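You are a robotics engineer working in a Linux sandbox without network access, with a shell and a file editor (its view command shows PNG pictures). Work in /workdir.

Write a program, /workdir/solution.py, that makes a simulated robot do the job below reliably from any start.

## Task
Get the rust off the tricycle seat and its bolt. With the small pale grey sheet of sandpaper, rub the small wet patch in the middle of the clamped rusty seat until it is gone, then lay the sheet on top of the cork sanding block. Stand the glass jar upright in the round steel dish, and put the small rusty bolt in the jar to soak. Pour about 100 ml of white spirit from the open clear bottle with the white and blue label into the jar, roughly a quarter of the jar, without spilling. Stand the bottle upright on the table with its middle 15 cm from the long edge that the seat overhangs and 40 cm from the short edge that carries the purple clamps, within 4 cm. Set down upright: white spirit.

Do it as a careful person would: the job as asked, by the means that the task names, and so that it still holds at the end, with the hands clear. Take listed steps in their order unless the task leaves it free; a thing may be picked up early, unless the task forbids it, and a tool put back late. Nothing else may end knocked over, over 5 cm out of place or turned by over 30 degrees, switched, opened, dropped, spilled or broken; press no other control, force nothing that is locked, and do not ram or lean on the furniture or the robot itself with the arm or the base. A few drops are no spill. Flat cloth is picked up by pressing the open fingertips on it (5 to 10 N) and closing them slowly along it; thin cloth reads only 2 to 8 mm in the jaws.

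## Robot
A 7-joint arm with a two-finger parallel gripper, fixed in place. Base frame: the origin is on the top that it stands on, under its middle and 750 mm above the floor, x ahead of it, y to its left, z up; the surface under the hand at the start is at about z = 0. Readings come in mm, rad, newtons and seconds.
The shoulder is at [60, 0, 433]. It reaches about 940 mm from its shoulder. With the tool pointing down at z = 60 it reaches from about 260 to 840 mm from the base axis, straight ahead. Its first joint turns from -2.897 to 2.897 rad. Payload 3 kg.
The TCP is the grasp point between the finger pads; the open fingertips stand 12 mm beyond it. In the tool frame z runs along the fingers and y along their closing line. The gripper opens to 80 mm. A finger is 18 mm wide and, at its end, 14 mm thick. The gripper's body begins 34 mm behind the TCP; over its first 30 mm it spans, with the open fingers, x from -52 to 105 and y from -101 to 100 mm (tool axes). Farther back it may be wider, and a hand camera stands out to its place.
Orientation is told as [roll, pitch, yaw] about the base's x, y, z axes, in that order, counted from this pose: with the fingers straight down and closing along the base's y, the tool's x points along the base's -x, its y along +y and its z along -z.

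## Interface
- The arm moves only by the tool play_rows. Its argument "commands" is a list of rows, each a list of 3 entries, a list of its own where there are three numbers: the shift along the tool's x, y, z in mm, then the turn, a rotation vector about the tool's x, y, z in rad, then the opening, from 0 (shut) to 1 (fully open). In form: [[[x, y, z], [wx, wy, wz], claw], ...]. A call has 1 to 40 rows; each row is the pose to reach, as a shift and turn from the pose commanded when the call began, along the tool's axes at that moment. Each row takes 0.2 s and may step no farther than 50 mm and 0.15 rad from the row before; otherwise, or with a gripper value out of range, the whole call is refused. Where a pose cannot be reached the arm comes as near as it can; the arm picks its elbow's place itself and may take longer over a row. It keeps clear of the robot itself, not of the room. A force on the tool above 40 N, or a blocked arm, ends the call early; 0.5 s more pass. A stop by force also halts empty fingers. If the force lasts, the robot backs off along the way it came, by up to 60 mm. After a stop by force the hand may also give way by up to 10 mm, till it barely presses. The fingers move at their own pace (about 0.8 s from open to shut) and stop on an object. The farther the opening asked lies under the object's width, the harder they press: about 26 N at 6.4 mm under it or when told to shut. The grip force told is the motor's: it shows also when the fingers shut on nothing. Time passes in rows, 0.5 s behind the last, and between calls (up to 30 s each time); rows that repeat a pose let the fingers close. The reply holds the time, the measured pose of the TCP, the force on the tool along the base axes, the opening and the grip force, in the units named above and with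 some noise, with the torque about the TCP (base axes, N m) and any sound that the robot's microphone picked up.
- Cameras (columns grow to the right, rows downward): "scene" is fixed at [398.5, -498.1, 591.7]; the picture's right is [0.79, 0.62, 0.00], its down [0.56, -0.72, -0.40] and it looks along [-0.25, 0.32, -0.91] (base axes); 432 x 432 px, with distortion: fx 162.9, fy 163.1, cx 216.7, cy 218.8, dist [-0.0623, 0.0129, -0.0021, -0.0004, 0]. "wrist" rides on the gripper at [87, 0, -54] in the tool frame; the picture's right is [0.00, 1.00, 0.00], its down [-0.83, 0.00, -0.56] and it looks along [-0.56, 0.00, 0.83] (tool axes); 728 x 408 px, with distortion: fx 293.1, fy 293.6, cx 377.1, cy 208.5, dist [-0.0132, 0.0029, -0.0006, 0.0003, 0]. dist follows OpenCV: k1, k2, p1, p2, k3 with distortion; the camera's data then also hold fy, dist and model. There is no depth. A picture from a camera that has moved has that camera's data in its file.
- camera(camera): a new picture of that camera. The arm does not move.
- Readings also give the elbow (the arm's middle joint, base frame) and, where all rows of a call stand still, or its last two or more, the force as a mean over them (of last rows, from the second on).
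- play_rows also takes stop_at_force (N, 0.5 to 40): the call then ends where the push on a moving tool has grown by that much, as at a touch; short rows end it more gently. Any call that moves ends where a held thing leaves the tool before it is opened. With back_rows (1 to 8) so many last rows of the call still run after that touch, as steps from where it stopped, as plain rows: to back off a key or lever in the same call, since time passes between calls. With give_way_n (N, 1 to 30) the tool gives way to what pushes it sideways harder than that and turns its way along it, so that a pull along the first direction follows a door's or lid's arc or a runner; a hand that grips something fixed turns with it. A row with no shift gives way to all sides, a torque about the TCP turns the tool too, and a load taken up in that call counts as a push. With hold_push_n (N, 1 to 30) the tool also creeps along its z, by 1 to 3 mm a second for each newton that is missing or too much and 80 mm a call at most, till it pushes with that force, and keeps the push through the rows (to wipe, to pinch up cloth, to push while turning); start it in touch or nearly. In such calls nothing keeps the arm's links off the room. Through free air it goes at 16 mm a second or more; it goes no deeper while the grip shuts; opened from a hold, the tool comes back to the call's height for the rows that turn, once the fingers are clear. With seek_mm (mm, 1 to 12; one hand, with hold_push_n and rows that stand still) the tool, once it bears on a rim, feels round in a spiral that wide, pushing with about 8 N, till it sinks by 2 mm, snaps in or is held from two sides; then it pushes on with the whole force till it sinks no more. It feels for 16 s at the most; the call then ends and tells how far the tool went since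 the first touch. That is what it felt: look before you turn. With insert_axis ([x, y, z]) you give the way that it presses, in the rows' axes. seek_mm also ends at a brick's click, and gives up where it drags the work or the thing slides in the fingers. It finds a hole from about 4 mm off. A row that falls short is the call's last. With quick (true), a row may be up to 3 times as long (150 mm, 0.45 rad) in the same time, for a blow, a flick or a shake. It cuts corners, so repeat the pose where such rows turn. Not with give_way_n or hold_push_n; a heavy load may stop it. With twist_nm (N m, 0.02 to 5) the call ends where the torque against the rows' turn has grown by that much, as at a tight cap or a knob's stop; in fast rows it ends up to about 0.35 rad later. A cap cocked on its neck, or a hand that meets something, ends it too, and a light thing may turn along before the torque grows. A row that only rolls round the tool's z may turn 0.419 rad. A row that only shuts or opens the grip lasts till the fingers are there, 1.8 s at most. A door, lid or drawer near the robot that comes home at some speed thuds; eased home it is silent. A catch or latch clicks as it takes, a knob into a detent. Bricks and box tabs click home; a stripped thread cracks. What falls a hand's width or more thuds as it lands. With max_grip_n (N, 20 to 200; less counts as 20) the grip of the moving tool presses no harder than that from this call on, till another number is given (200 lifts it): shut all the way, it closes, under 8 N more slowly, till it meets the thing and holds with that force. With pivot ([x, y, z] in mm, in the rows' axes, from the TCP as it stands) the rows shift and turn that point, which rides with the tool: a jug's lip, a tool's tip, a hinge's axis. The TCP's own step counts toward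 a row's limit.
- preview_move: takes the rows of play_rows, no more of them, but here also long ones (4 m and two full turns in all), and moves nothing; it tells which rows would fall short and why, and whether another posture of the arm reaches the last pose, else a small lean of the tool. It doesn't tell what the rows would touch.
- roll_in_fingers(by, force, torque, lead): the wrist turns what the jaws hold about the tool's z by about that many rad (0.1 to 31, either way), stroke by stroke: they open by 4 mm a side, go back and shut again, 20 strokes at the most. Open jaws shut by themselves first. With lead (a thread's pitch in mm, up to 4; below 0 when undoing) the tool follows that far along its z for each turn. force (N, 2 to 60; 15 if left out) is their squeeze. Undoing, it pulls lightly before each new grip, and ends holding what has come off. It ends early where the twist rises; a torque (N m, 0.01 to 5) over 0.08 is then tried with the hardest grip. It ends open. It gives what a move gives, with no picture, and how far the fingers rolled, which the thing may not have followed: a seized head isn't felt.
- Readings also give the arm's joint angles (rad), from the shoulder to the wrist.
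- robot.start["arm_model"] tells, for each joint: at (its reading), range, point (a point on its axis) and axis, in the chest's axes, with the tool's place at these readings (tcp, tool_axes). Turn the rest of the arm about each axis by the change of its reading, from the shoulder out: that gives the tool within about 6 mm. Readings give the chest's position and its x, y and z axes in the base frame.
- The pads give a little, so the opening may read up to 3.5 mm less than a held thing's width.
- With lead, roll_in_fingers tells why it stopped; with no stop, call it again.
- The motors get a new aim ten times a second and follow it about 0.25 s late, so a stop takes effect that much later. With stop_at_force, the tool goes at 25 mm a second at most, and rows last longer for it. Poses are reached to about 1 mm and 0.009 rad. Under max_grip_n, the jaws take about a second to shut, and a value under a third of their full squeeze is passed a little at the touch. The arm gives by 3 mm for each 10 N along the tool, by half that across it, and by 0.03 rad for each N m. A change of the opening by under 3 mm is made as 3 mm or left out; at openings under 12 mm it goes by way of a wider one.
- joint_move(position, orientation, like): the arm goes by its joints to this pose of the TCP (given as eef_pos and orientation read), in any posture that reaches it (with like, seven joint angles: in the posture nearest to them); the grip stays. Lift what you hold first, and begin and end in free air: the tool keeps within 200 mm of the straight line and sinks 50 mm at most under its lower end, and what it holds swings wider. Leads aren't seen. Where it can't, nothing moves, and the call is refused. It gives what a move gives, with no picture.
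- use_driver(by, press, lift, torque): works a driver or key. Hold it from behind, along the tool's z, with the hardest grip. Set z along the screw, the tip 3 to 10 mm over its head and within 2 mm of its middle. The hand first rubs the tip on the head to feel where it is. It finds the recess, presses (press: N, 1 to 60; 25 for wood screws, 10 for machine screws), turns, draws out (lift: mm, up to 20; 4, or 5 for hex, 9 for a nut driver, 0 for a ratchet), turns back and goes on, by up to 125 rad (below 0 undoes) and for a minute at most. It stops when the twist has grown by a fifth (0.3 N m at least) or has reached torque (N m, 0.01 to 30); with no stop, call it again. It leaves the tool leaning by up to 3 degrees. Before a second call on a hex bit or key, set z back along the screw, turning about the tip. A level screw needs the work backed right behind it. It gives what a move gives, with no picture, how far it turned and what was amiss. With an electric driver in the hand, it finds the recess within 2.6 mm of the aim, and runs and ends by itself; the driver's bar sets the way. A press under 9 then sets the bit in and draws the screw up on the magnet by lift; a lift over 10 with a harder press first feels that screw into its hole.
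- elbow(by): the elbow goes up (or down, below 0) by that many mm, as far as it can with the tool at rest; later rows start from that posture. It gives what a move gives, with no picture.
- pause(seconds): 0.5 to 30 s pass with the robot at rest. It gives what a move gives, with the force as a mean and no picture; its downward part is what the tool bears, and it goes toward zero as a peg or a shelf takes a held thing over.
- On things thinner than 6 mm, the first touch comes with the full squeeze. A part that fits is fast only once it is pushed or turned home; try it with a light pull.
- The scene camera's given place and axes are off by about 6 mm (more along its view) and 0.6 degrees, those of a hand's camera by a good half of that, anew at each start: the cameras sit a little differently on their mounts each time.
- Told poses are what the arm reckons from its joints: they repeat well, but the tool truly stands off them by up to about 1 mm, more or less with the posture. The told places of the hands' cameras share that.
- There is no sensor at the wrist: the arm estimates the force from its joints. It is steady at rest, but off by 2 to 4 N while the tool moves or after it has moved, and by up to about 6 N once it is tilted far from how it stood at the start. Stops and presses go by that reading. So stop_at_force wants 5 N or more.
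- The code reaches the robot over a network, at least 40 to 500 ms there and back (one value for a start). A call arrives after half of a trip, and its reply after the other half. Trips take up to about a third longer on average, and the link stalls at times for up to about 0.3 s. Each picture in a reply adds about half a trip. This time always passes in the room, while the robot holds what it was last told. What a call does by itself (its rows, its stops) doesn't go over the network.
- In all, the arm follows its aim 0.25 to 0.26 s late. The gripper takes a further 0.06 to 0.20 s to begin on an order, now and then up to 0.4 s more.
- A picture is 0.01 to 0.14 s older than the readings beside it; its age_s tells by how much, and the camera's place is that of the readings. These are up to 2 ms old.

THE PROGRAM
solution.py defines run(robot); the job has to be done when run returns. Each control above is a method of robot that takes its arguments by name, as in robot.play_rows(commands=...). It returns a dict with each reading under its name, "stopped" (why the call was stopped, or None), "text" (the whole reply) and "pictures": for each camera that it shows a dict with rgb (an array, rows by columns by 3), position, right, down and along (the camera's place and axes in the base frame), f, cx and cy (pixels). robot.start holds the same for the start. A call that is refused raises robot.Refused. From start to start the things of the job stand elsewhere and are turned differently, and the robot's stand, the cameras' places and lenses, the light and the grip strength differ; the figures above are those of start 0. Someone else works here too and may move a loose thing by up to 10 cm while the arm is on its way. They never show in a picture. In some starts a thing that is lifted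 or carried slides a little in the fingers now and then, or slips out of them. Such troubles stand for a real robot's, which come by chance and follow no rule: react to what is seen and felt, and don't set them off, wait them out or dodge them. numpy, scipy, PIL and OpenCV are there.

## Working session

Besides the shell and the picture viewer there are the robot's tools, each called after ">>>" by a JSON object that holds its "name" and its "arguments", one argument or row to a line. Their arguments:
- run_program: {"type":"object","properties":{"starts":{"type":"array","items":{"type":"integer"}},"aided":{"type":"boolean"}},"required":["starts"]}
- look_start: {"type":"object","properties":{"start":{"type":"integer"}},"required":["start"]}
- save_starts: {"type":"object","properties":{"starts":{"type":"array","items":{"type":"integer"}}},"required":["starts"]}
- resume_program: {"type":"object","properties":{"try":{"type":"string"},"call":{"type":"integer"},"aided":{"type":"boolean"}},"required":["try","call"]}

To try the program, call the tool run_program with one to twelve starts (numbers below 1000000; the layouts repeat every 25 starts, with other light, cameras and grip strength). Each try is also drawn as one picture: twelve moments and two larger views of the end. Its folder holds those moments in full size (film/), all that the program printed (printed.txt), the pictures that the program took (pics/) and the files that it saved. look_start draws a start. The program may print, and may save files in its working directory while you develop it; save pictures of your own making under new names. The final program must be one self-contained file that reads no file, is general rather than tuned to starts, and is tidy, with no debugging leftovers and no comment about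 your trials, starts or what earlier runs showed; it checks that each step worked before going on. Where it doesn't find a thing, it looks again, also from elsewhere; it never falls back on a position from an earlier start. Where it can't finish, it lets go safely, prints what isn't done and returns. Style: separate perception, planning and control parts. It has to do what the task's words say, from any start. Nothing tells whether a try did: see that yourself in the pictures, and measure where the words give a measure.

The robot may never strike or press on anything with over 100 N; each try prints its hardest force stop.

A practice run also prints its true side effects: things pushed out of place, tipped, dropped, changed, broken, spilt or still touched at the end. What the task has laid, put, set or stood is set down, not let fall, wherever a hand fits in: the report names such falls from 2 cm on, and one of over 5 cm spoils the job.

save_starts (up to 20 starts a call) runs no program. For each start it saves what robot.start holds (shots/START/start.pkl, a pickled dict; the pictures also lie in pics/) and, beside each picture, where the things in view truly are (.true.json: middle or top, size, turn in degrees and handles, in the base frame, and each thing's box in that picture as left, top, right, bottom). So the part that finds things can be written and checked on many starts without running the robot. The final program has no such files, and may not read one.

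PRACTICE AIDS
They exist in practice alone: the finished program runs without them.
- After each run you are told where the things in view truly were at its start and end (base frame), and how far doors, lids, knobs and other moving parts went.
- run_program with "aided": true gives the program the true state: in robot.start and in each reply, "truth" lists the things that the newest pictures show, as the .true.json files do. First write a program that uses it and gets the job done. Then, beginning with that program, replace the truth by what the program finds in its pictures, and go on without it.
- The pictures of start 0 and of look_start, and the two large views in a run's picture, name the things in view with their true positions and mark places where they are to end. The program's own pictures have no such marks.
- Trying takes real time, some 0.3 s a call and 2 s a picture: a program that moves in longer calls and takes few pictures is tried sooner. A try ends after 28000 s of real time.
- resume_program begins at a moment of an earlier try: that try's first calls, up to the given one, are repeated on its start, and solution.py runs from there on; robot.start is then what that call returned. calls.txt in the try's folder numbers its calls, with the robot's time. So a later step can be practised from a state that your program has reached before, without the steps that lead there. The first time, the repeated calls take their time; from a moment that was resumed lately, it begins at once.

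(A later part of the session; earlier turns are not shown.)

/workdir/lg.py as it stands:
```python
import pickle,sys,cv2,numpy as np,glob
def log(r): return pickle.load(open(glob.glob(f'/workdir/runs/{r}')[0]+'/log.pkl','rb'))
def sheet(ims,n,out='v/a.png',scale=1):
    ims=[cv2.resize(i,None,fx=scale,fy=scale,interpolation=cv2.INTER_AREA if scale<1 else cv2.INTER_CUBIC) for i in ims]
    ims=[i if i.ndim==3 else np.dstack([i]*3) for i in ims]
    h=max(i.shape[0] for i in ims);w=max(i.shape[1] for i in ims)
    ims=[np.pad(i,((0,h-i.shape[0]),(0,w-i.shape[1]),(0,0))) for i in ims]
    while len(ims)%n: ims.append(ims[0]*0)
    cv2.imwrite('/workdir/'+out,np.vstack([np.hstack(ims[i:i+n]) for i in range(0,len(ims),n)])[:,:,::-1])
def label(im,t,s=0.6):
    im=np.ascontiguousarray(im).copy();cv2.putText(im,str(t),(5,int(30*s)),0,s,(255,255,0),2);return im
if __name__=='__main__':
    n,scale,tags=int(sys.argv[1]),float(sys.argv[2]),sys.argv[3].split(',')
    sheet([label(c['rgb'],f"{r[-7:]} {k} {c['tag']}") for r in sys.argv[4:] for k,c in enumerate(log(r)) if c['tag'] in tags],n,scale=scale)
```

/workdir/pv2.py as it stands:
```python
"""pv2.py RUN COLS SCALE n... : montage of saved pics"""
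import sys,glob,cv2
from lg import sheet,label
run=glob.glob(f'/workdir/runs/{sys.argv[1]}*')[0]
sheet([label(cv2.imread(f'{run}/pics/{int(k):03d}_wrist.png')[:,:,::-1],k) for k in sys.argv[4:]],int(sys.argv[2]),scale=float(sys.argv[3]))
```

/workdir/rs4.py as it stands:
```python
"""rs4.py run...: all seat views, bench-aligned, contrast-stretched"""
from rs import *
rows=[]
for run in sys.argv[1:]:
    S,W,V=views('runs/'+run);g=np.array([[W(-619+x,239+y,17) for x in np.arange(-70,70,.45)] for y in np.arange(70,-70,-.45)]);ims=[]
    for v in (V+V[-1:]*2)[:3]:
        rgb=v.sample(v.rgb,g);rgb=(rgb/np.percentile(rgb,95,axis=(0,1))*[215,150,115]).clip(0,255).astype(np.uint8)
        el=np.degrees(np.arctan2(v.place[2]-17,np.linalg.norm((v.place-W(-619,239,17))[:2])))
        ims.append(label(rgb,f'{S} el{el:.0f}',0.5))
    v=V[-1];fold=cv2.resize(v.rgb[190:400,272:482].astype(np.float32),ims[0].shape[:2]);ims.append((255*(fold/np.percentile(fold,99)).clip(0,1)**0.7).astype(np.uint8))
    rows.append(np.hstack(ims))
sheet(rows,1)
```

```bash
cd /workdir && cat sat.py wipe.py | head -120; ls -d runs/039* runs/038* runs/078*; ls runs/039_start*/ | head -40
```

```text
"""Aided rig: how dark (full) the sheet is after each stage of wiping."""
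from pinch2 import *
class Sat:
    def __init__(s,robot):
        s.robot=robot;s.job=job=Job(robot);sc=job.scene;s.arm=job.arm;s.W,s.yaw,th,fx=world(S);W=s.W;home=W(-440,0,0)
        sc.things=dict(th,sheet=replace(sheet_of(W,s.yaw),place=home));sc.things.setdefault('bolt',Solid(W(-500,-100,0),6,29.))
        sc.seat=Solid(W(-622,240,16),85,16);sc.clutter=U(fx);sc.corner=Corner(W(-720,270,0),heading(s.yaw),heading(s.yaw-np.pi/2));sc.middle=home
        job.scout.find=lambda n,p:sc.things[n];s.n=0;s.refpose=None
        job.patch=job.find_patch();job.patch_seen=job.patch.place;job.patch.place=W(-619,239,16);s.hold=job.take_sheet()
    def ref(s,tag):
        st=Stage(np.array([[pose(s.W(-500,130,200),outward(s.W(-500,130,0))+2.2)]]),s.job.scout.obstacles(),0.0,s.hold.spheres);s.job.scout.go([[st]]);s.arm.pause(1.0)
        np.save(f'ref_{s.n:02d}_{tag}.npy',np.mean([np.asarray(s.arm.picture()['rgb'],np.float32) for _ in range(2)],0)[200:408,227:527].astype(np.float16));s.n+=1
    def flat(s,tag):
        arm,sc=s.arm,s.job.scout;spot=s.W(-440,0,0)
        if s.refpose is None: ys=outward(spot)+around(12)
        else: ys=[s.refpose[0][3]]
        _,r=sc.go([[Stage(np.array([[raised(s.hold.at(spot,y),120),s.hold.at(spot,y)] for y in ys]),sc.obstacles(),0.0,s.hold.spheres)]])
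        if s.refpose is None: s.refpose=(r[0],arm.joints)
        else: arm.jump(*s.refpose)
        down=raised(s.refpose[0],-120);arm.move(raised(down,25),step=20);arm.touch(down,8);arm.follow(raised(arm.pose,-0.5));arm.pause(0.5)
        np.save(f'ref_{s.n:02d}_{tag}.npy',np.mean([np.asarray(arm.picture()['rgb'],np.float32) for _ in range(2)],0)[200:408,227:527].astype(np.float16));s.n+=1
        arm.move(s.refpose[0],step=20)
    def land(s,spot):
        _,(_,down,_,end,lifted)=s.job.scout.go([[s.hold.wipe(spot,s.job.scout.obstacles('seat'))]]);s.arm.move(raised(down,25),step=20);s.arm.touch(down,8);return down,end,lifted
    def round(s,spot):
        down,end,lifted=s.land(spot);s.arm.rub(np.vstack([[down]*20,s.hold.circles(down),np.linspace(down,end,56)]),4.5);s.arm.move(lifted,step=15)
    def dab(s,spot,rows=40):
        down,_,_=s.land(spot);s.arm.rub(np.array([down]*rows),4.5);s.arm.move(raised(down,60),step=15)
    def look(s,tag):
        p=s.job.patch;v=s.job.inspect_seat(p.place);share,spot=p.rest(v);note(tag,f'{share:.2f}',(spot-p.place)[:2].round())
        g=np.array([[s.W(-619+x,239+y,17) for x in np.arange(-70,70,.7)] for y in np.arange(70,-70,-.7)]);np.save(f'seat_{s.n:02d}_{tag}.npy',v.sample(v.rgb,g).astype(np.float16));s.n+=1;return spot
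def guarded(f):
    def run(robot):
        try: f(Sat(robot))
        except Exception: note(traceback.format_exc())
    return run
"""wipe experiment rig on layout 18"""
from devrun import *
import devrun
class Rig:
    def __init__(s,robot,folder='032_start18'):
        s.job=job=make(robot);st=pickle.load(open(f'/workdir/runs/{folder}/before_rub_patch.pkl','rb'));vars(job.scene).update(st['scene']);job.scene.mount=np.zeros(6)
        s.arm,s.scout=job.arm,job.scout;s.W,s.yaw,th,fx=world(S);job.scout.find=lambda n,p:job.scene.things[n];job.patch=s.P(0,0)
        job.scene.things['sheet']=replace(job.scene.things['sheet'],place=s.W(-440,0,0));s.lookpose=None
    def P(s,x,y): return s.W(-619+x,239+y,16)
    def inspect_seat(s,els=(22,)):
        s.scout.look_from(s.P(0,0),165,els);return s.scout.view()
    def over(s,hold,spot,yaw=None):
        st=hold.wipe(spot,s.scout.obstacles('seat'));k=np.arange(0,36,3)
        if yaw is not None: k=k[np.abs(np.sin(st.routes[k,0,3]-s.yaw-yaw))<0.27]
        st=replace(st,routes=st.routes[k][:,:2],costs=0.0);return s.scout.go([[st]])[1][1]
    def land(s,down,force=5.0,dwell=2.0):
        s.arm.move(raised(down,25),step=20);s.arm.touch(down,8);s.arm.press([s.arm.pose]*max(int(dwell*5),1),force)
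    def slide(s,path,force=5.0):
        for part in np.array_split(path,(len(path)+39)//40):
            part=part.copy();part[:,2]=s.arm.place[2];s.arm.press(part,force)
    def line(s,a,b,speed): return np.linspace(a,b,int(np.linalg.norm((b-a)[:3])/speed*5)+2)[1:]
    def d(s,ang,r=1.0): return heading(s.yaw+ang*DEG)*r
    def lift(s): s.arm.move(raised(s.arm.pose,60),step=15)
    def sheet(s,hold): return s.job.pick([hold],lambda h:[])
def guarded(f):
    def run(robot):
        try: f(robot)
        except Exception: note(traceback.format_exc());raise
    return run
def wet_map(r,view):
    o=Overhead([view],Grid(r.P(0,0),60,1.0));look=blur(o.fused(SEAT_TOP+1,wet_look)[0],1.2);rad=np.linalg.norm(o.grid.xy-r.P(0,0)[:2],axis=2)
    look=look-np.median(look[(rad>28)&(rad<40)])
    if not hasattr(r,'level'): r.level=np.median(look[rad<10])
    cells=ndimage.binary_opening((look>0.55*r.level)&(rad<32),np.ones((3,3)));lab,n=ndimage.label(cells)
    if not n: return 0,r.P(0,0)
    big=lab==1+np.bincount(lab.ravel())[1:].argmax();note('area',cells.sum(),'big',big.sum());return cells.sum(),at_height(o.grid.xy[big].mean(0),16)
runs/038_start43
runs/038_start68
runs/039_start43
runs/039_start68
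runs/078_start126
runs/078_start151
runs/078_start176
runs/078_start201
runs/078_start226
runs/039_start43/:
calls.txt
dev.txt
film
film.png
log
noway.pkl
pics
printed.txt
solution.py

runs/039_start68/:
calls.txt
dev.txt
film
film.png
log
pics
printed.txt
solution.py
```

View /workdir/runs/083_start554/film.png

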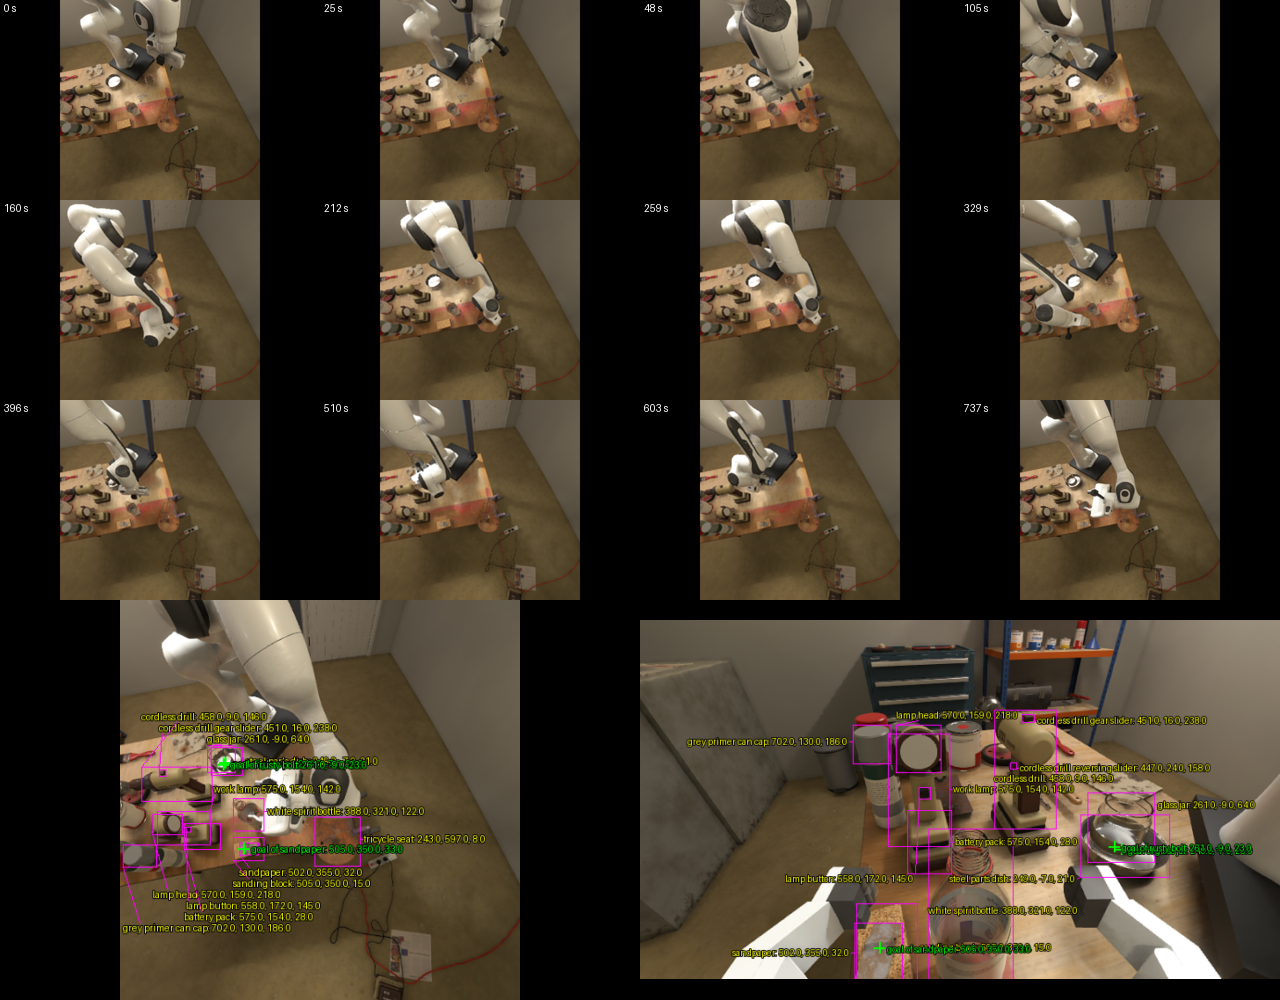

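>>> {"name": "run_program", "arguments": {
  "starts": [555,557,560,562,565]
}}

```text
start 555: the program ran to its end; ended at 509 s after 195 calls; force stops 0; side effects: none; picture: runs/084_start555/film.png
truly, at the start (base frame, mm): sandpaper middle [389.0, -148.0, 1.0], its own corners [[395.0, -103.0, 0.0], [351.0, -174.0, 0.0], [383.0, -194.0, 0.0], [427.0, -123.0, 0.0]], 100% lying open; sanding block middle [486.0, -213.0, 15.0], turned 119.0 degrees; glass jar middle [512.0, 16.0, 50.0], turned 83.0 degrees; steel parts dish middle [182.0, -170.0, 21.0], turned 55.0 degrees; rusty bolt middle [260.0, -7.0, 15.0], turned 174.0 degrees; white spirit bottle middle [386.0, -315.0, 122.0], turned 126.0 degrees; lamp head middle [229.0, -500.0, 218.0], turned to 0.0 degrees (shut -30.0, open 30.0); lamp button middle [242.0, -487.0, 145.0], slid to -0.0 (shut 0.0, open 4.0); cordless drill middle [80.0, -387.0, 146.0], turned -135.0 degrees; work lamp middle [224.0, -504.0, 142.0], turned 43.0 degrees; grey primer can cap middle [200.0, -631.0, 186.0], turned -125.0 degrees; battery pack middle [224.0, -504.0, 28.0], turned 43.0 degrees; grey primer spray can middle [200.0, -631.0, 90.0], turned -125.0 degrees; battery pack middle [99.0, -368.0, 28.0], turned -135.0 degrees; red paint spray can middle [143.0, -694.0, 90.0], turned -150.0 degrees; tricycle step plate middle [74.0, -569.0, 14.0], turned -135.0 degrees
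truly, at the end (base frame, mm): sandpaper middle [483.0, -216.0, 34.0], its own corners [[458.0, -181.0, 34.0], [471.0, -256.0, 30.0], [508.0, -249.0, 33.0], [495.0, -176.0, 34.0]], 100% lying open; sanding block middle [486.0, -213.0, 15.0], turned 119.0 degrees; glass jar middle [190.0, -184.0, 64.0], turned 89.0 degrees; steel parts dish middle [182.0, -170.0, 21.0], turned 55.0 degrees; white spirit bottle middle [389.0, -318.0, 122.0], turned 62.0 degrees; work table top [78.0, -460.0, 0.0], turned -135.0 degrees; lamp head middle [229.0, -500.0, 218.0], turned to 0.0 degrees (shut -30.0, open 30.0); lamp button middle [242.0, -487.0, 145.0], slid to -0.0 (shut 0.0, open 4.0); work lamp middle [224.0, -504.0, 142.0], turned 43.0 degrees; tricycle seat middle [668.0, -173.0, 8.0], turned -135.0 degrees; cordless drill gear slider middle [86.0, -380.0, 238.0], slid to 0.0 (shut 0.0, open 14.0); cordless drill reversing slider middle [95.0, -376.0, 158.0], slid to 0.0 (shut 0.0, open 6.0); cordless drill middle [80.0, -387.0, 146.0], turned -135.0 degrees; battery pack middle [224.0, -504.0, 28.0], turned 43.0 degrees; grey primer can cap middle [200.0, -631.0, 186.0], turned -125.0 degrees
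truly, parts that move: lamp head turns from -30 (shut) to 30 (open) degrees: 0 at the start, 0 to 0 on the way, 0 at the end; lamp button slides from 0 (shut) to 4 (open) mm: -0 at the start, -0 to -0 on the way, -0 at the end; cordless drill gear slider slides from 0 (shut) to 14 (open) mm: 0 at the start, 0 to 0 on the way, 0 at the end; cordless drill reversing slider slides from 0 (shut) to 6 (open) mm: 0 at the start, 0 to 0 on the way, 0 at the end; cordless drill trigger slides from 0 (shut) to 9 (open) mm: -0 at the start, -0 to -0 on the way, -0 at the end; cordless drill wire brush turns from 0 (shut) to 360 (open) degrees: 0 at the start, 0 to 0 on the way, 0 at the end; side clamp release lever turns from 0 (shut) to 12 (open) degrees: -0 at the start, -0 to -0 on the way, -0 at the end; corner clamp release lever turns from 0 (shut) to 12 (open) degrees: -0 at the start, -0 to -0 on the way, -0 at the end
All steps are carried out.
Left on the seat: wet spots that the soaked sheet does not take up, about 26% of the patch's area.

start 557: the program ran to its end; ended at 515 s after 192 calls; force stops 0; side effects: none; picture: runs/084_start557/film.png
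truly, at the start (base frame, mm): sandpaper middle [361.0, 177.0, 1.0], its own corners [[315.0, 183.0, 0.0], [386.0, 139.0, 0.0], [406.0, 171.0, 0.0], [335.0, 215.0, 0.0]], 100% lying open; sanding block middle [619.0, 237.0, 15.0], turned 46.0 degrees; glass jar middle [180.0, 319.0, 50.0], turned -161.0 degrees; steel parts dish middle [298.0, -68.0, 21.0], turned -33.0 degrees; white spirit bottle middle [573.0, 106.0, 122.0], turned -45.0 degrees; work table top [672.0, -134.0, 0.0], turned -45.0 degrees; cordless drill gear slider middle [593.0, -126.0, 238.0], slid to 0.0 (shut 0.0, open 14.0); lamp head middle [712.0, 17.0, 218.0], turned to 0.0 degrees (shut -30.0, open 30.0); cordless drill middle [599.0, -132.0, 146.0], turned -45.0 degrees; lamp button middle [700.0, 30.0, 145.0], slid to -0.0 (shut 0.0, open 4.0); work lamp middle [716.0, 12.0, 142.0], turned 133.0 degrees; grey primer can cap middle [844.0, -12.0, 186.0], turned -35.0 degrees; cordless drill wire brush middle [702.0, -235.0, 202.0], turned to 0.0 degrees (shut 0.0, open 360.0)
truly, at the end (base frame, mm): sanding block middle [618.0, 236.0, 15.0], turned 46.0 degrees; glass jar middle [303.0, -75.0, 64.0], turned 180.0 degrees; steel parts dish middle [298.0, -68.0, 21.0], turned -33.0 degrees; white spirit bottle middle [523.0, 173.0, 122.0], turned -59.0 degrees; work table top [672.0, -134.0, 0.0], turned -45.0 degrees; lamp head middle [712.0, 17.0, 218.0], turned to 0.0 degrees (shut -30.0, open 30.0); lamp button middle [700.0, 30.0, 145.0], slid to -0.0 (shut 0.0, open 4.0); work lamp middle [716.0, 12.0, 142.0], turned 133.0 degrees; cordless drill gear slider middle [593.0, -126.0, 238.0], slid to 0.0 (shut 0.0, open 14.0); tricycle seat middle [385.0, 455.0, 8.0], turned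 -45.0 degrees; cordless drill reversing slider middle [588.0, -117.0, 158.0], slid to 0.0 (shut 0.0, open 6.0); cordless drill middle [599.0, -132.0, 146.0], turned -45.0 degrees; battery pack middle [716.0, 12.0, 28.0], turned 133.0 degrees; grey primer can cap middle [844.0, -12.0, 186.0], turned -35.0 degrees; battery pack middle [580.0, -113.0, 28.0], turned -45.0 degrees
truly, parts that move: cordless drill gear slider slides from 0 (shut) to 14 (open) mm: 0 at the start, 0 to 0 on the way, 0 at the end; lamp head turns from -30 (shut) to 30 (open) degrees: 0 at the start, 0 to 0 on the way, 0 at the end; lamp button slides from 0 (shut) to 4 (open) mm: -0 at the start, -0 to -0 on the way, -0 at the end; cordless drill wire brush turns from 0 (shut) to 360 (open) degrees: 0 at the start, 0 to 0 on the way, 0 at the end; cordless drill reversing slider slides from 0 (shut) to 6 (open) mm: 0 at the start, 0 to 0 on the way, 0 at the end; side clamp release lever turns from 0 (shut) to 12 (open) degrees: -0 at the start, -0 to -0 on the way, -0 at the end; corner clamp release lever turns from 0 (shut) to 12 (open) degrees: -0 at the start, -0 to -0 on the way, -0 at the end; side clamp jaw slides from 0 (shut) to 195 (open) mm: 45.6 at the start, 45.6 to 45.6 on the way, 45.6 at the end
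All steps are carried out.
Left on the seat: wet spots that the soaked sheet does not take up, about 79% of the patch's area.

start 560: the program ran to its end; ended at 580 s after 207 calls; force stops 0; side effects: none; picture: runs/084_start560/film.png
truly, at the start (base frame, mm): sandpaper middle [380.0, -130.0, 1.0], its own corners [[352.0, -93.0, 0.0], [371.0, -175.0, 0.0], [408.0, -167.0, 0.0], [389.0, -85.0, 0.0]], 100% lying open; sanding block middle [586.0, -142.0, 15.0], turned -24.0 degrees; glass jar middle [354.0, 0.0, 50.0], turned 33.0 degrees; steel parts dish middle [169.0, -255.0, 21.0], turned 99.0 degrees; rusty bolt middle [461.0, -82.0, 15.0], turned 98.0 degrees; white spirit bottle middle [386.0, -334.0, 122.0], turned 91.0 degrees; work table top [380.0, -570.0, 0.0], turned -90.0 degrees; cordless drill gear slider middle [330.0, -508.0, 238.0], slid to 0.0 (shut 0.0, open 14.0); cordless drill reversing slider middle [333.0, -499.0, 158.0], slid to 0.0 (shut 0.0, open 6.0); cordless drill middle [330.0, -518.0, 146.0], turned -90.0 degrees; lamp head middle [515.0, -491.0, 218.0], turned to 0.0 degrees (shut -30.0, open 30.0); cordless drill wire brush middle [330.0, -663.0, 202.0], turned to 0.0 degrees (shut 0.0, open 360.0); lamp button middle [516.0, -474.0, 145.0], slid to -0.0 (shut 0.0, open 4.0); battery pack middle [330.0, -490.0, 28.0], turned -90.0 degrees; work lamp middle [515.0, -498.0, 142.0], turned 88.0 degrees
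truly, at the end (base frame, mm): sandpaper middle [580.0, -142.0, 35.0], its own corners [[538.0, -144.0, 38.0], [608.0, -174.0, 36.0], [623.0, -140.0, 36.0], [552.0, -109.0, 37.0]], 100% lying open; sanding block middle [584.0, -141.0, 15.0], turned -24.0 degrees; glass jar middle [170.0, -253.0, 64.0], turned -47.0 degrees; steel parts dish middle [169.0, -255.0, 21.0], turned 99.0 degrees; white spirit bottle middle [502.0, -249.0, 122.0], turned 60.0 degrees; work table top [380.0, -570.0, 0.0], turned -90.0 degrees; lamp head middle [515.0, -491.0, 218.0], turned to 0.0 degrees (shut -30.0, open 30.0); lamp button middle [516.0, -474.0, 145.0], slid to -0.0 (shut 0.0, open 4.0); work lamp middle [515.0, -498.0, 142.0], turned 88.0 degrees; tricycle seat middle [594.0, 50.0, 8.0], turned -90.0 degrees; cordless drill gear slider middle [330.0, -508.0, 238.0], slid to 0.0 (shut 0.0, open 14.0); cordless drill reversing slider middle [333.0, -499.0, 158.0], slid to 0.0 (shut 0.0, open 6.0); battery pack middle [515.0, -498.0, 28.0], turned 88.0 degrees; cordless drill middle [330.0, -518.0, 146.0], turned -90.0 degrees; grey primer can cap middle [588.0, -605.0, 186.0], turned -80.0 degrees
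truly, parts that move: cordless drill gear slider slides from 0 (shut) to 14 (open) mm: 0 at the start, 0 to 0 on the way, 0 at the end; cordless drill reversing slider slides from 0 (shut) to 6 (open) mm: 0 at the start, 0 to 0 on the way, 0 at the end; lamp head turns from -30 (shut) to 30 (open) degrees: 0 at the start, 0 to 0 on the way, 0 at the end; cordless drill wire brush turns from 0 (shut) to 360 (open) degrees: 0 at the start, 0 to 0 on the way, 0 at the end; lamp button slides from 0 (shut) to 4 (open) mm: -0 at the start, -0 to -0 on the way, -0 at the end; cordless drill trigger slides from 0 (shut) to 9 (open) mm: -0 at the start, -0 to -0 on the way, -0 at the end; side clamp jaw slides from 0 (shut) to 195 (open) mm: 45.6 at the start, 45.6 to 45.6 on the way, 45.6 at the end; corner clamp jaw slides from 0 (shut) to 195 (open) mm: 45.6 at the start, 45.6 to 45.6 on the way, 45.6 at the end
Trouble: a move was stopped: stopped in row 4: the held thing left the tool; the commanded pose is now the measured one
All steps are carried out.
Left on the seat: wet spots that the soaked sheet does not take up, about 28% of the patch's area.

start 562: the program ran to its end; ended at 608 s after 199 calls; force stops 0; side effects: none; picture: runs/084_start562/film.png
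truly, at the start (base frame, mm): sandpaper middle [380.0, 70.0, 1.0], its own corners [[352.0, 107.0, 0.0], [371.0, 25.0, 0.0], [408.0, 33.0, 0.0], [389.0, 115.0, 0.0]], 100% lying open; sanding block middle [470.0, 56.0, 15.0], turned 13.0 degrees; glass jar middle [107.0, 275.0, 50.0], turned -153.0 degrees; steel parts dish middle [168.0, -203.0, 21.0], turned -82.0 degrees; white spirit bottle middle [498.0, -163.0, 122.0], turned -175.0 degrees; work table top [380.0, -370.0, 0.0], turned -90.0 degrees; lamp head middle [515.0, -291.0, 218.0], turned to 0.0 degrees (shut -30.0, open 30.0); lamp button middle [516.0, -274.0, 145.0], slid to -0.0 (shut 0.0, open 4.0); cordless drill gear slider middle [330.0, -308.0, 238.0], slid to 0.0 (shut 0.0, open 14.0); work lamp middle [515.0, -298.0, 142.0], turned 88.0 degrees; cordless drill middle [330.0, -318.0, 146.0], turned -90.0 degrees; grey primer can cap middle [588.0, -405.0, 186.0], turned -80.0 degrees; battery pack middle [515.0, -298.0, 28.0], turned 88.0 degrees; battery pack middle [330.0, -290.0, 28.0], turned -90.0 degrees; grey primer spray can middle [588.0, -405.0, 90.0], turned -80.0 degrees; cordless drill wire brush middle [330.0, -463.0, 202.0], turned to 0.0 degrees (shut 0.0, open 360.0)
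truly, at the end (base frame, mm): sandpaper middle [459.0, 41.0, 34.0], its own corners [[494.0, 65.0, 32.0], [418.0, 51.0, 34.0], [430.0, 15.0, 30.0], [497.0, 27.0, 30.0]], 93% lying open; sanding block middle [466.0, 55.0, 15.0], turned 13.0 degrees; glass jar middle [174.0, -221.0, 64.0], turned 109.0 degrees; steel parts dish middle [168.0, -203.0, 21.0], turned -81.0 degrees; white spirit bottle middle [500.0, -46.0, 122.0], turned 149.0 degrees; work table top [380.0, -370.0, 0.0], turned -90.0 degrees; lamp head middle [515.0, -291.0, 218.0], turned to 0.0 degrees (shut -30.0, open 30.0); lamp button middle [516.0, -274.0, 145.0], slid to -0.0 (shut 0.0, open 4.0); work lamp middle [515.0, -298.0, 142.0], turned 88.0 degrees; tricycle seat middle [594.0, 250.0, 8.0], turned -90.0 degrees; cordless drill gear slider middle [330.0, -308.0, 238.0], slid to 0.0 (shut 0.0, open 14.0); cordless drill reversing slider middle [333.0, -299.0, 158.0], slid to 0.0 (shut 0.0, open 6.0); battery pack middle [515.0, -298.0, 28.0], turned 88.0 degrees; cordless drill middle [330.0, -318.0, 146.0], turned -90.0 degrees; grey primer can cap middle [588.0, -405.0, 186.0], turned -80.0 degrees
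truly, parts that move: lamp head turns from -30 (shut) to 30 (open) degrees: 0 at the start, 0 to 0 on the way, 0 at the end; lamp button slides from 0 (shut) to 4 (open) mm: -0 at the start, -0 to -0 on the way, -0 at the end; cordless drill gear slider slides from 0 (shut) to 14 (open) mm: 0 at the start, 0 to 0 on the way, 0 at the end; cordless drill wire brush turns from 0 (shut) to 360 (open) degrees: 0 at the start, 0 to 0 on the way, 0 at the end; cordless drill reversing slider slides from 0 (shut) to 6 (open) mm: 0 at the start, 0 to 0 on the way, 0 at the end; side clamp release lever turns from 0 (shut) to 12 (open) degrees: -0 at the start, -0 to -0 on the way, -0 at the end; side clamp jaw slides from 0 (shut) to 195 (open) mm: 45.6 at the start, 45.6 to 45.6 on the way, 45.6 at the end; corner clamp release lever turns from 0 (shut) to 12 (open) degrees: -0 at the start, -0 to -0 on the way, -0 at the end
All steps are carried out.
Left on the seat: wet spots that the soaked sheet does not take up, about 45% of the patch's area.

start 565: the program ran to its end; ended at 577 s after 177 calls; force stops 0; side effects: none; picture: runs/084_start565/film.png
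truly, at the start (base frame, mm): sandpaper middle [380.0, 370.0, 1.0], its own corners [[352.0, 407.0, 0.0], [371.0, 325.0, 0.0], [408.0, 333.0, 0.0], [389.0, 415.0, 0.0]], 100% lying open; sanding block middle [500.0, 373.0, 15.0], turned -31.0 degrees; glass jar middle [153.0, 281.0, 50.0], turned 100.0 degrees; steel parts dish middle [319.0, 196.0, 21.0], turned -79.0 degrees; white spirit bottle middle [540.0, 224.0, 122.0], turned -142.0 degrees; work table top [380.0, -70.0, 0.0], turned -90.0 degrees; lamp head middle [515.0, 9.0, 218.0], turned to 0.0 degrees (shut -30.0, open 30.0); lamp button middle [516.0, 26.0, 145.0], slid to -0.0 (shut 0.0, open 4.0); cordless drill middle [330.0, -18.0, 146.0], turned -90.0 degrees; work lamp middle [515.0, 2.0, 142.0], turned 88.0 degrees; grey primer can cap middle [588.0, -105.0, 186.0], turned -80.0 degrees; cordless drill wire brush middle [330.0, -163.0, 202.0], turned to 0.0 degrees (shut 0.0, open 360.0); battery pack middle [515.0, 2.0, 28.0], turned 88.0 degrees; red paint can cap middle [592.0, -190.0, 186.0], turned -105.0 degrees; grey primer spray can middle [588.0, -105.0, 90.0], turned -80.0 degrees; battery pack middle [330.0, 10.0, 28.0], turned -90.0 degrees
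truly, at the end (base frame, mm): sanding block middle [498.0, 374.0, 15.0], turned -31.0 degrees; glass jar middle [317.0, 196.0, 64.0], turned 81.0 degrees; steel parts dish middle [319.0, 196.0, 21.0], turned -79.0 degrees; white spirit bottle middle [499.0, 254.0, 122.0], turned -172.0 degrees; work table top [380.0, -70.0, 0.0], turned -90.0 degrees; lamp head middle [515.0, 9.0, 218.0], turned to 0.0 degrees (shut -30.0, open 30.0); lamp button middle [516.0, 26.0, 145.0], slid to -0.0 (shut 0.0, open 4.0); cordless drill gear slider middle [330.0, -8.0, 238.0], slid to 0.0 (shut 0.0, open 14.0); work lamp middle [515.0, 2.0, 142.0], turned 88.0 degrees; cordless drill reversing slider middle [333.0, 1.0, 158.0], slid to 0.0 (shut 0.0, open 6.0); tricycle seat middle [594.0, 550.0, 8.0], turned -90.0 degrees; cordless drill middle [330.0, -18.0, 146.0], turned -90.0 degrees; battery pack middle [515.0, 2.0, 28.0], turned 88.0 degrees; battery pack middle [330.0, 10.0, 28.0], turned -90.0 degrees; side bar clamp middle [467.0, 645.0, -112.0], turned -77.0 degrees
truly, parts that move: lamp head turns from -30 (shut) to 30 (open) degrees: 0 at the start, 0 to 0 on the way, 0 at the end; lamp button slides from 0 (shut) to 4 (open) mm: -0 at the start, -0 to -0 on the way, -0 at the end; cordless drill wire brush turns from 0 (shut) to 360 (open) degrees: 0 at the start, 0 to 0 on the way, 0 at the end; cordless drill gear slider slides from 0 (shut) to 14 (open) mm: 0 at the start, 0 to 0 on the way, 0 at the end; cordless drill reversing slider slides from 0 (shut) to 6 (open) mm: 0 at the start, 0 to 0 on the way, 0 at the end; cordless drill trigger slides from 0 (shut) to 9 (open) mm: -0 at the start, -0 to -0 on the way, -0 at the end; side clamp release lever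 turns from 0 (shut) to 12 (open) degrees: -0 at the start, -0 to -0 on the way, -0 at the end; corner clamp release lever turns from 0 (shut) to 12 (open) degrees: -0 at the start, -0 to -0 on the way, -0 at the end
All steps are carried out.
Left on the seat: wet spots that the soaked sheet does not take up, about 49% of the patch's area.
```

```bash
cd /workdir && export OMP_NUM_THREADS=1 OPENBLAS_NUM_THREADS=1 && python ver.py 084 && cp v/a.png v/ver084.png && python rs4.py 084_start557 084_start562 084_start565 && cp v/a.png v/rs084.png
```

```text
555 goal [ 389. -318.] 137.5(1.3) -> 40.0(1.1) poured 97.5 rounds 3
557 goal [531. 177.] 127.5(1.2) -> 30.0(1.1) poured 97.5 rounds 2
560 goal [ 500. -250.] 140.0(1.1) -> 45.0(1.2) poured 95.0 rounds 2
562 goal [500. -50.] 130.0(0.9) -> 22.5(0.6) poured 107.5 rounds 3
565 goal [500. 250.] 135.0(1.2) -> 45.0(1.2) poured 90.0 rounds 2
```

View /workdir/v/ver084.png

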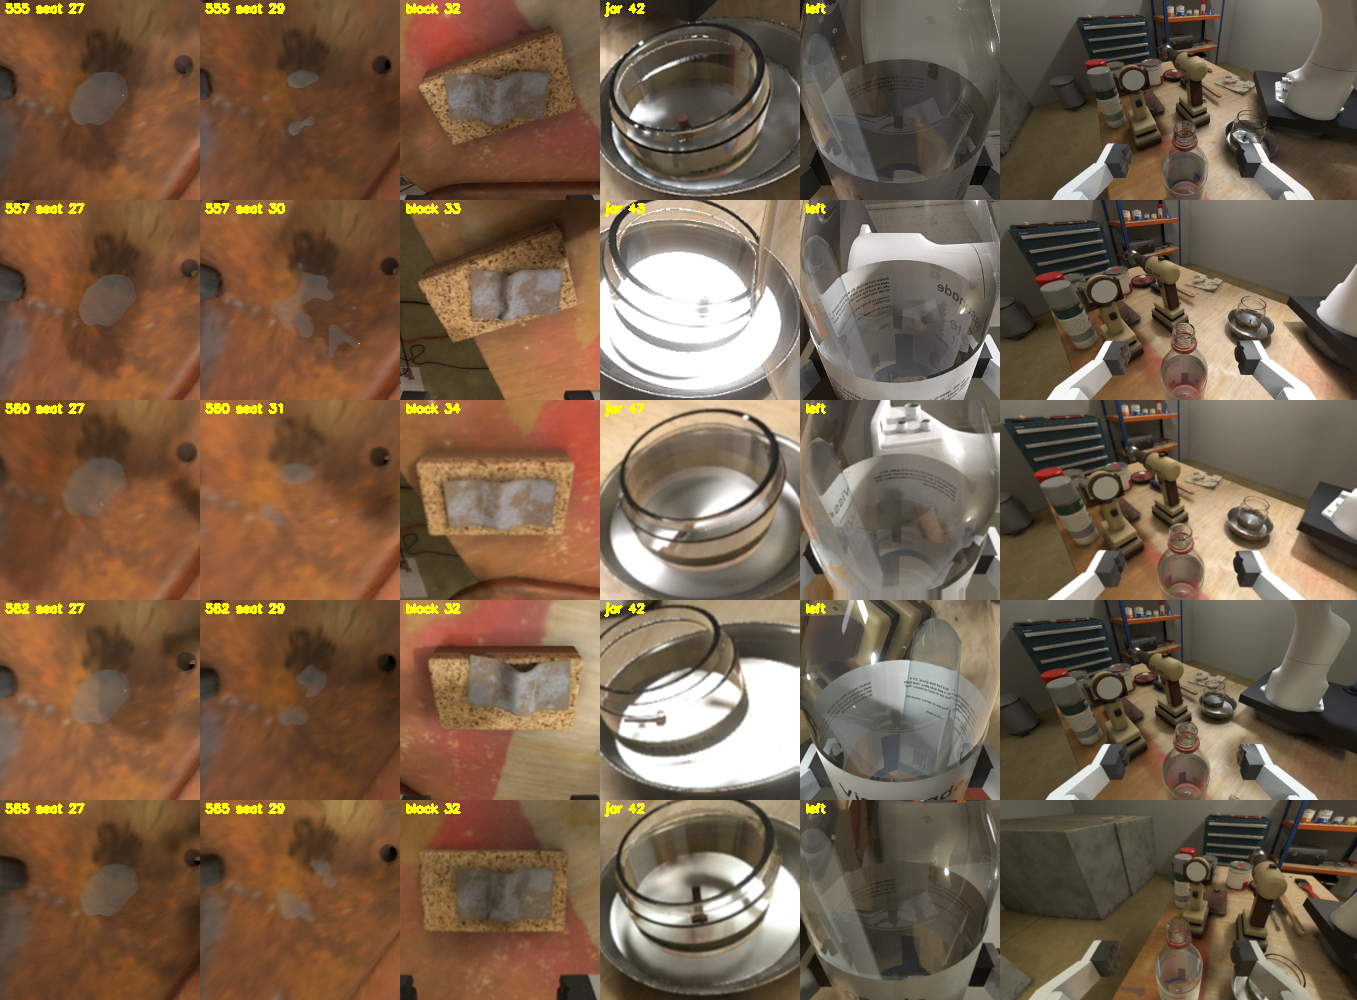

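View /workdir/v/rs084.png

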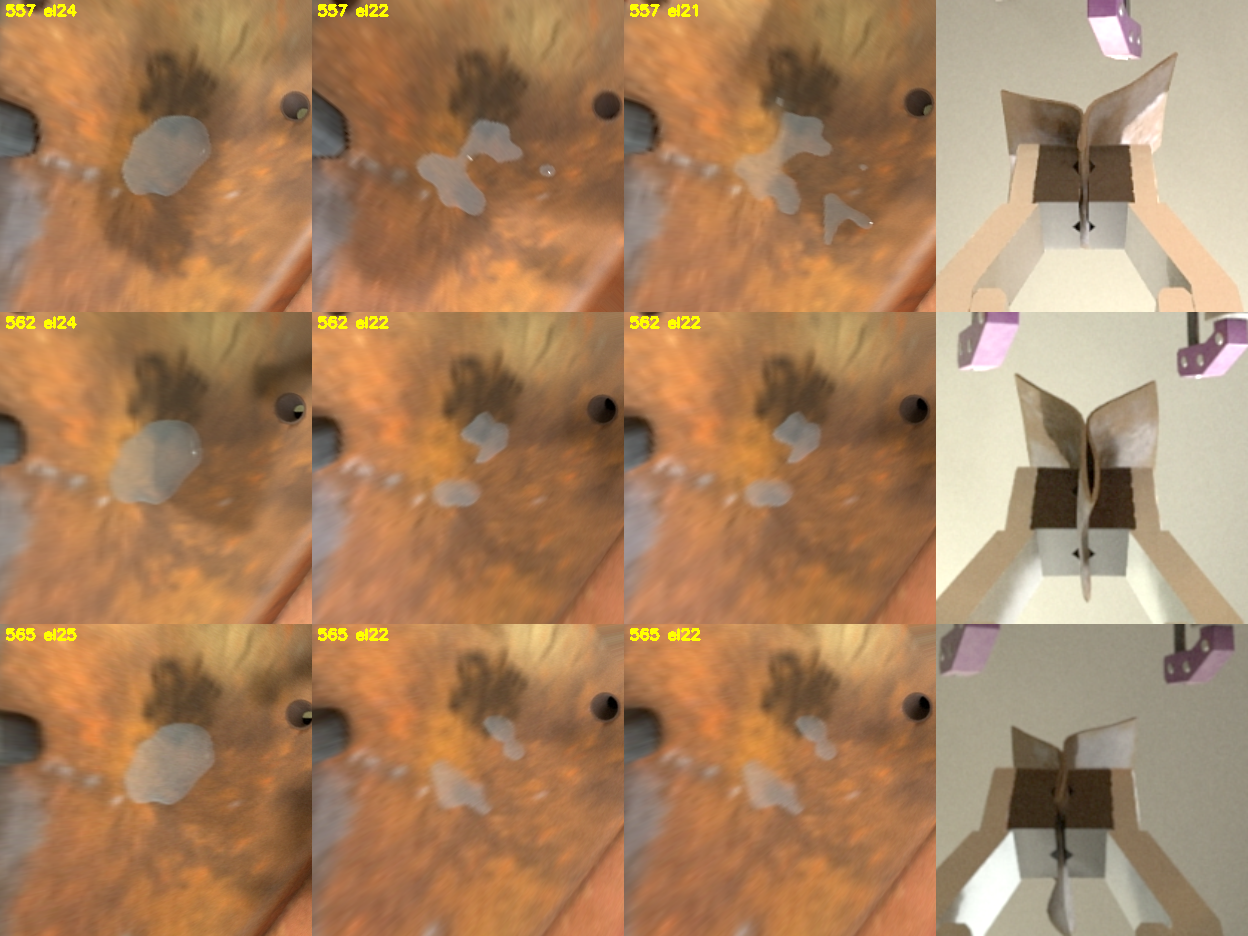

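```bash
cd /workdir && export OMP_NUM_THREADS=1 OPENBLAS_NUM_THREADS=1 && ls runs/084_start560/pics | grep wrist.png | wc -l; python pv2.py 084_start560 4 0.55 36 37 38 39 40 41 42 43 44 45 46 47; sed -n 95,160p runs/084_start560/calls.txt | tr '\n' ';'
```

```text
59
95 297.3 s play_rows;96 298.9 s play_rows;97 298.9 s camera;98 300.1 s camera;99 320.4 s play_rows;100 337.2 s play_rows;101 337.2 s camera;102 338.8 s play_rows;103 341.5 s play_rows;104 342.8 s play_rows;105 343.7 s play_rows;106 343.8 s camera;107 345.6 s play_rows;108 346.9 s play_rows;109 348.6 s play_rows;110 350.2 s play_rows;111 357.2 s play_rows;112 357.3 s camera;113 359.0 s play_rows;114 376.4 s play_rows;115 376.5 s camera;116 378.0 s play_rows;117 379.9 s play_rows;118 381.2 s play_rows;119 382.1 s play_rows;120 382.2 s camera;121 383.7 s play_rows;122 390.3 s play_rows;123 390.3 s camera;124 393.0 s play_rows;125 397.2 s play_rows;126 398.5 s play_rows;127 399.9 s play_rows;128 401.4 s play_rows;129 401.5 s camera;130 402.6 s play_rows;131 407.6 s play_rows;132 407.7 s camera;133 410.4 s play_rows;134 412.1 s play_rows;135 413.4 s play_rows;136 414.4 s play_rows;137 416.1 s play_rows;138 420.4 s play_rows;139 420.5 s camera;140 422.6 s play_rows;141 427.0 s play_rows;142 428.2 s play_rows;143 429.5 s play_rows;144 431.1 s play_rows;145 432.6 s play_rows;146 432.7 s camera;147 434.3 s play_rows;148 446.1 s play_rows;149 448.5 s joint_move;150 449.7 s play_rows;151 449.7 s camera;152 452.3 s play_rows;153 452.4 s camera;154 454.7 s play_rows;155 457.6 s play_rows;156 458.4 s play_rows;157 459.3 s play_rows;158 460.5 s play_rows;159 470.0 s play_rows;160 471.0 s play_rows;[ WARN:0@0.008] global loadsave.cpp:275 findDecoder imread_('/workdir/runs/084_start560/pics/036_wrist.png'): can't open/read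 file: check file path/integrity
Traceback (most recent call last):
  File "/workdir/pv2.py", line 5, in <module>
    sheet([label(cv2.imread(f'{run}/pics/{int(k):03d}_wrist.png')[:,:,::-1],k) for k in sys.argv[4:]],int(sys.argv[2]),scale=float(sys.argv[3]))
                 ~~~~~~~~~~~~~~~~~~~~~~~~~~~~~~~~~~~~~~~~~~~~~~~~^^^^^^^^^^
TypeError: 'NoneType' object is not subscriptable
```

View /workdir/v/a.png

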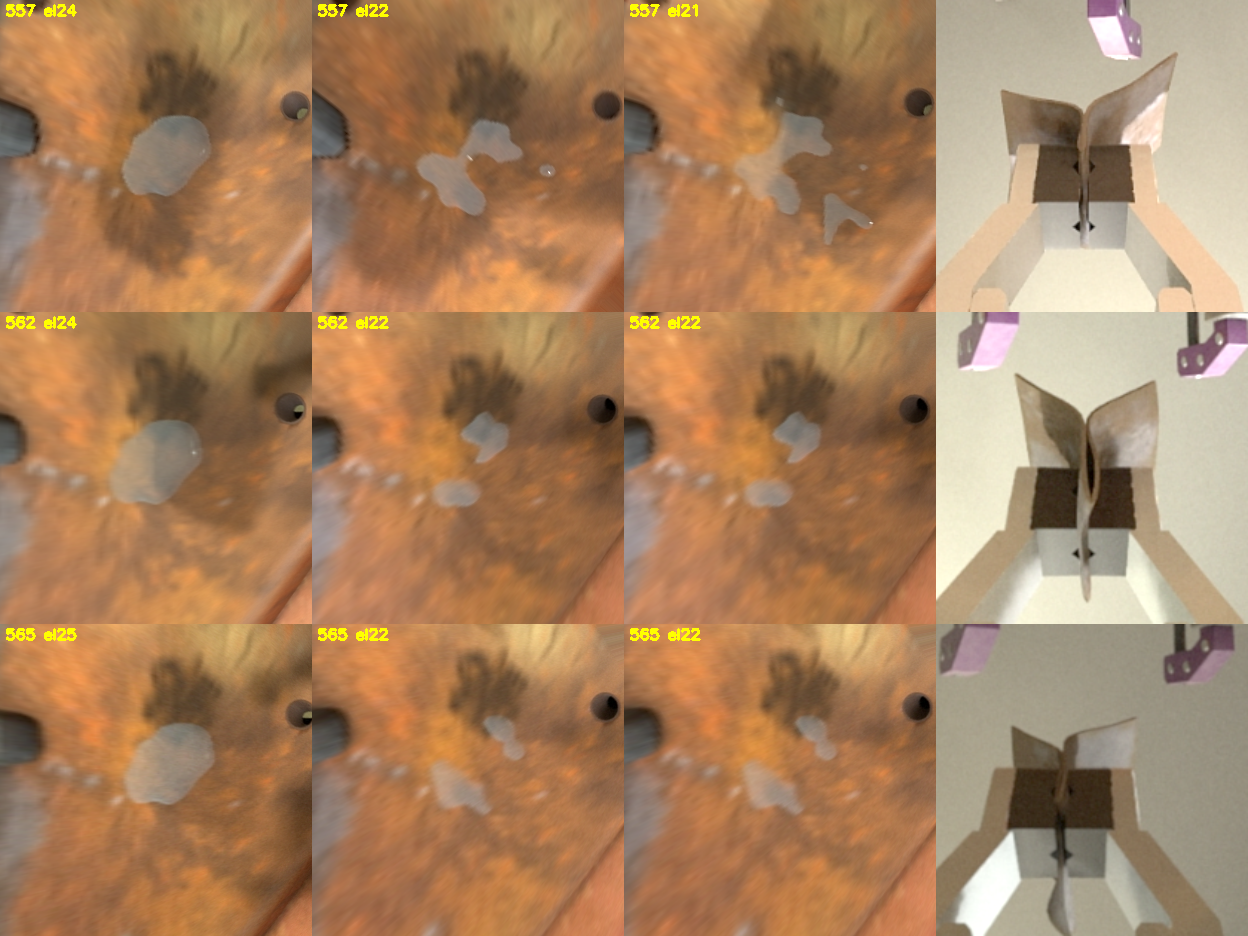

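```bash
cd /workdir && export OMP_NUM_THREADS=1 OPENBLAS_NUM_THREADS=1 && ls runs/084_start560/pics | grep wrist.png | tr '\n' ' ' | sed 's/_wrist.png//g'; python pv2.py 084_start560 2 1.0 132 139 146 151
```

```text
000 003 005 007 010 012 014 017 019 025 027 032 034 037 039 042 044 046 049 051 053 058 060 063 065 070 072 075 079 085 089 110 112 119 120 124 130 137 141 146 149 156 159 167 174 180 182 192 196 199 203 206 212 216 219 225 228 232 240 [ WARN:0@0.008] global loadsave.cpp:275 findDecoder imread_('/workdir/runs/084_start560/pics/132_wrist.png'): can't open/read file: check file path/integrity
Traceback (most recent call last):
  File "/workdir/pv2.py", line 5, in <module>
    sheet([label(cv2.imread(f'{run}/pics/{int(k):03d}_wrist.png')[:,:,::-1],k) for k in sys.argv[4:]],int(sys.argv[2]),scale=float(sys.argv[3]))
                 ~~~~~~~~~~~~~~~~~~~~~~~~~~~~~~~~~~~~~~~~~~~~~~~~^^^^^^^^^^
TypeError: 'NoneType' object is not subscriptable
```

View /workdir/v/a.png

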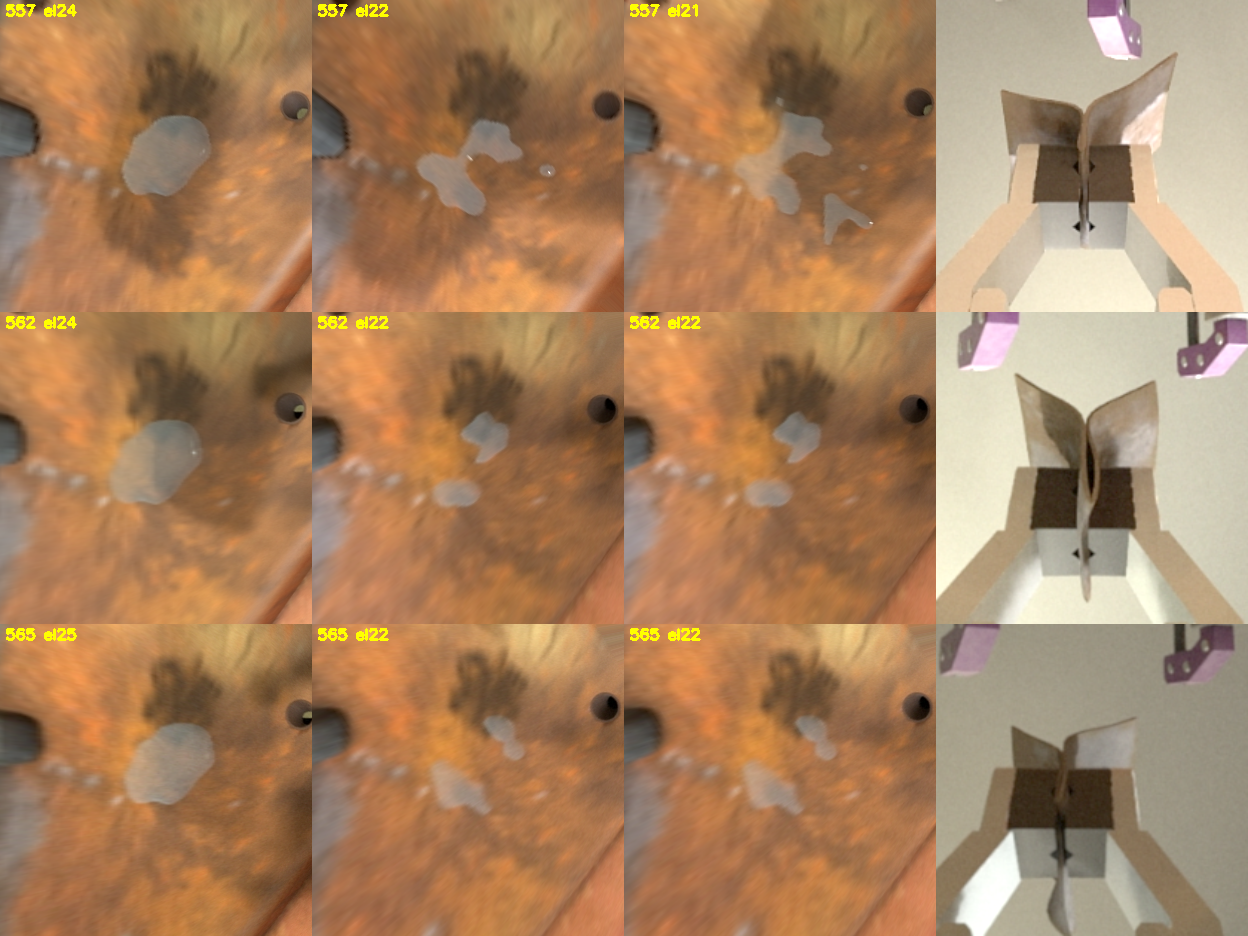

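```bash
cd /workdir && export OMP_NUM_THREADS=1 OPENBLAS_NUM_THREADS=1 && python pv2.py 084_start560 2 0.9 137 159 167 174 && echo ok
```

```text
ok
```

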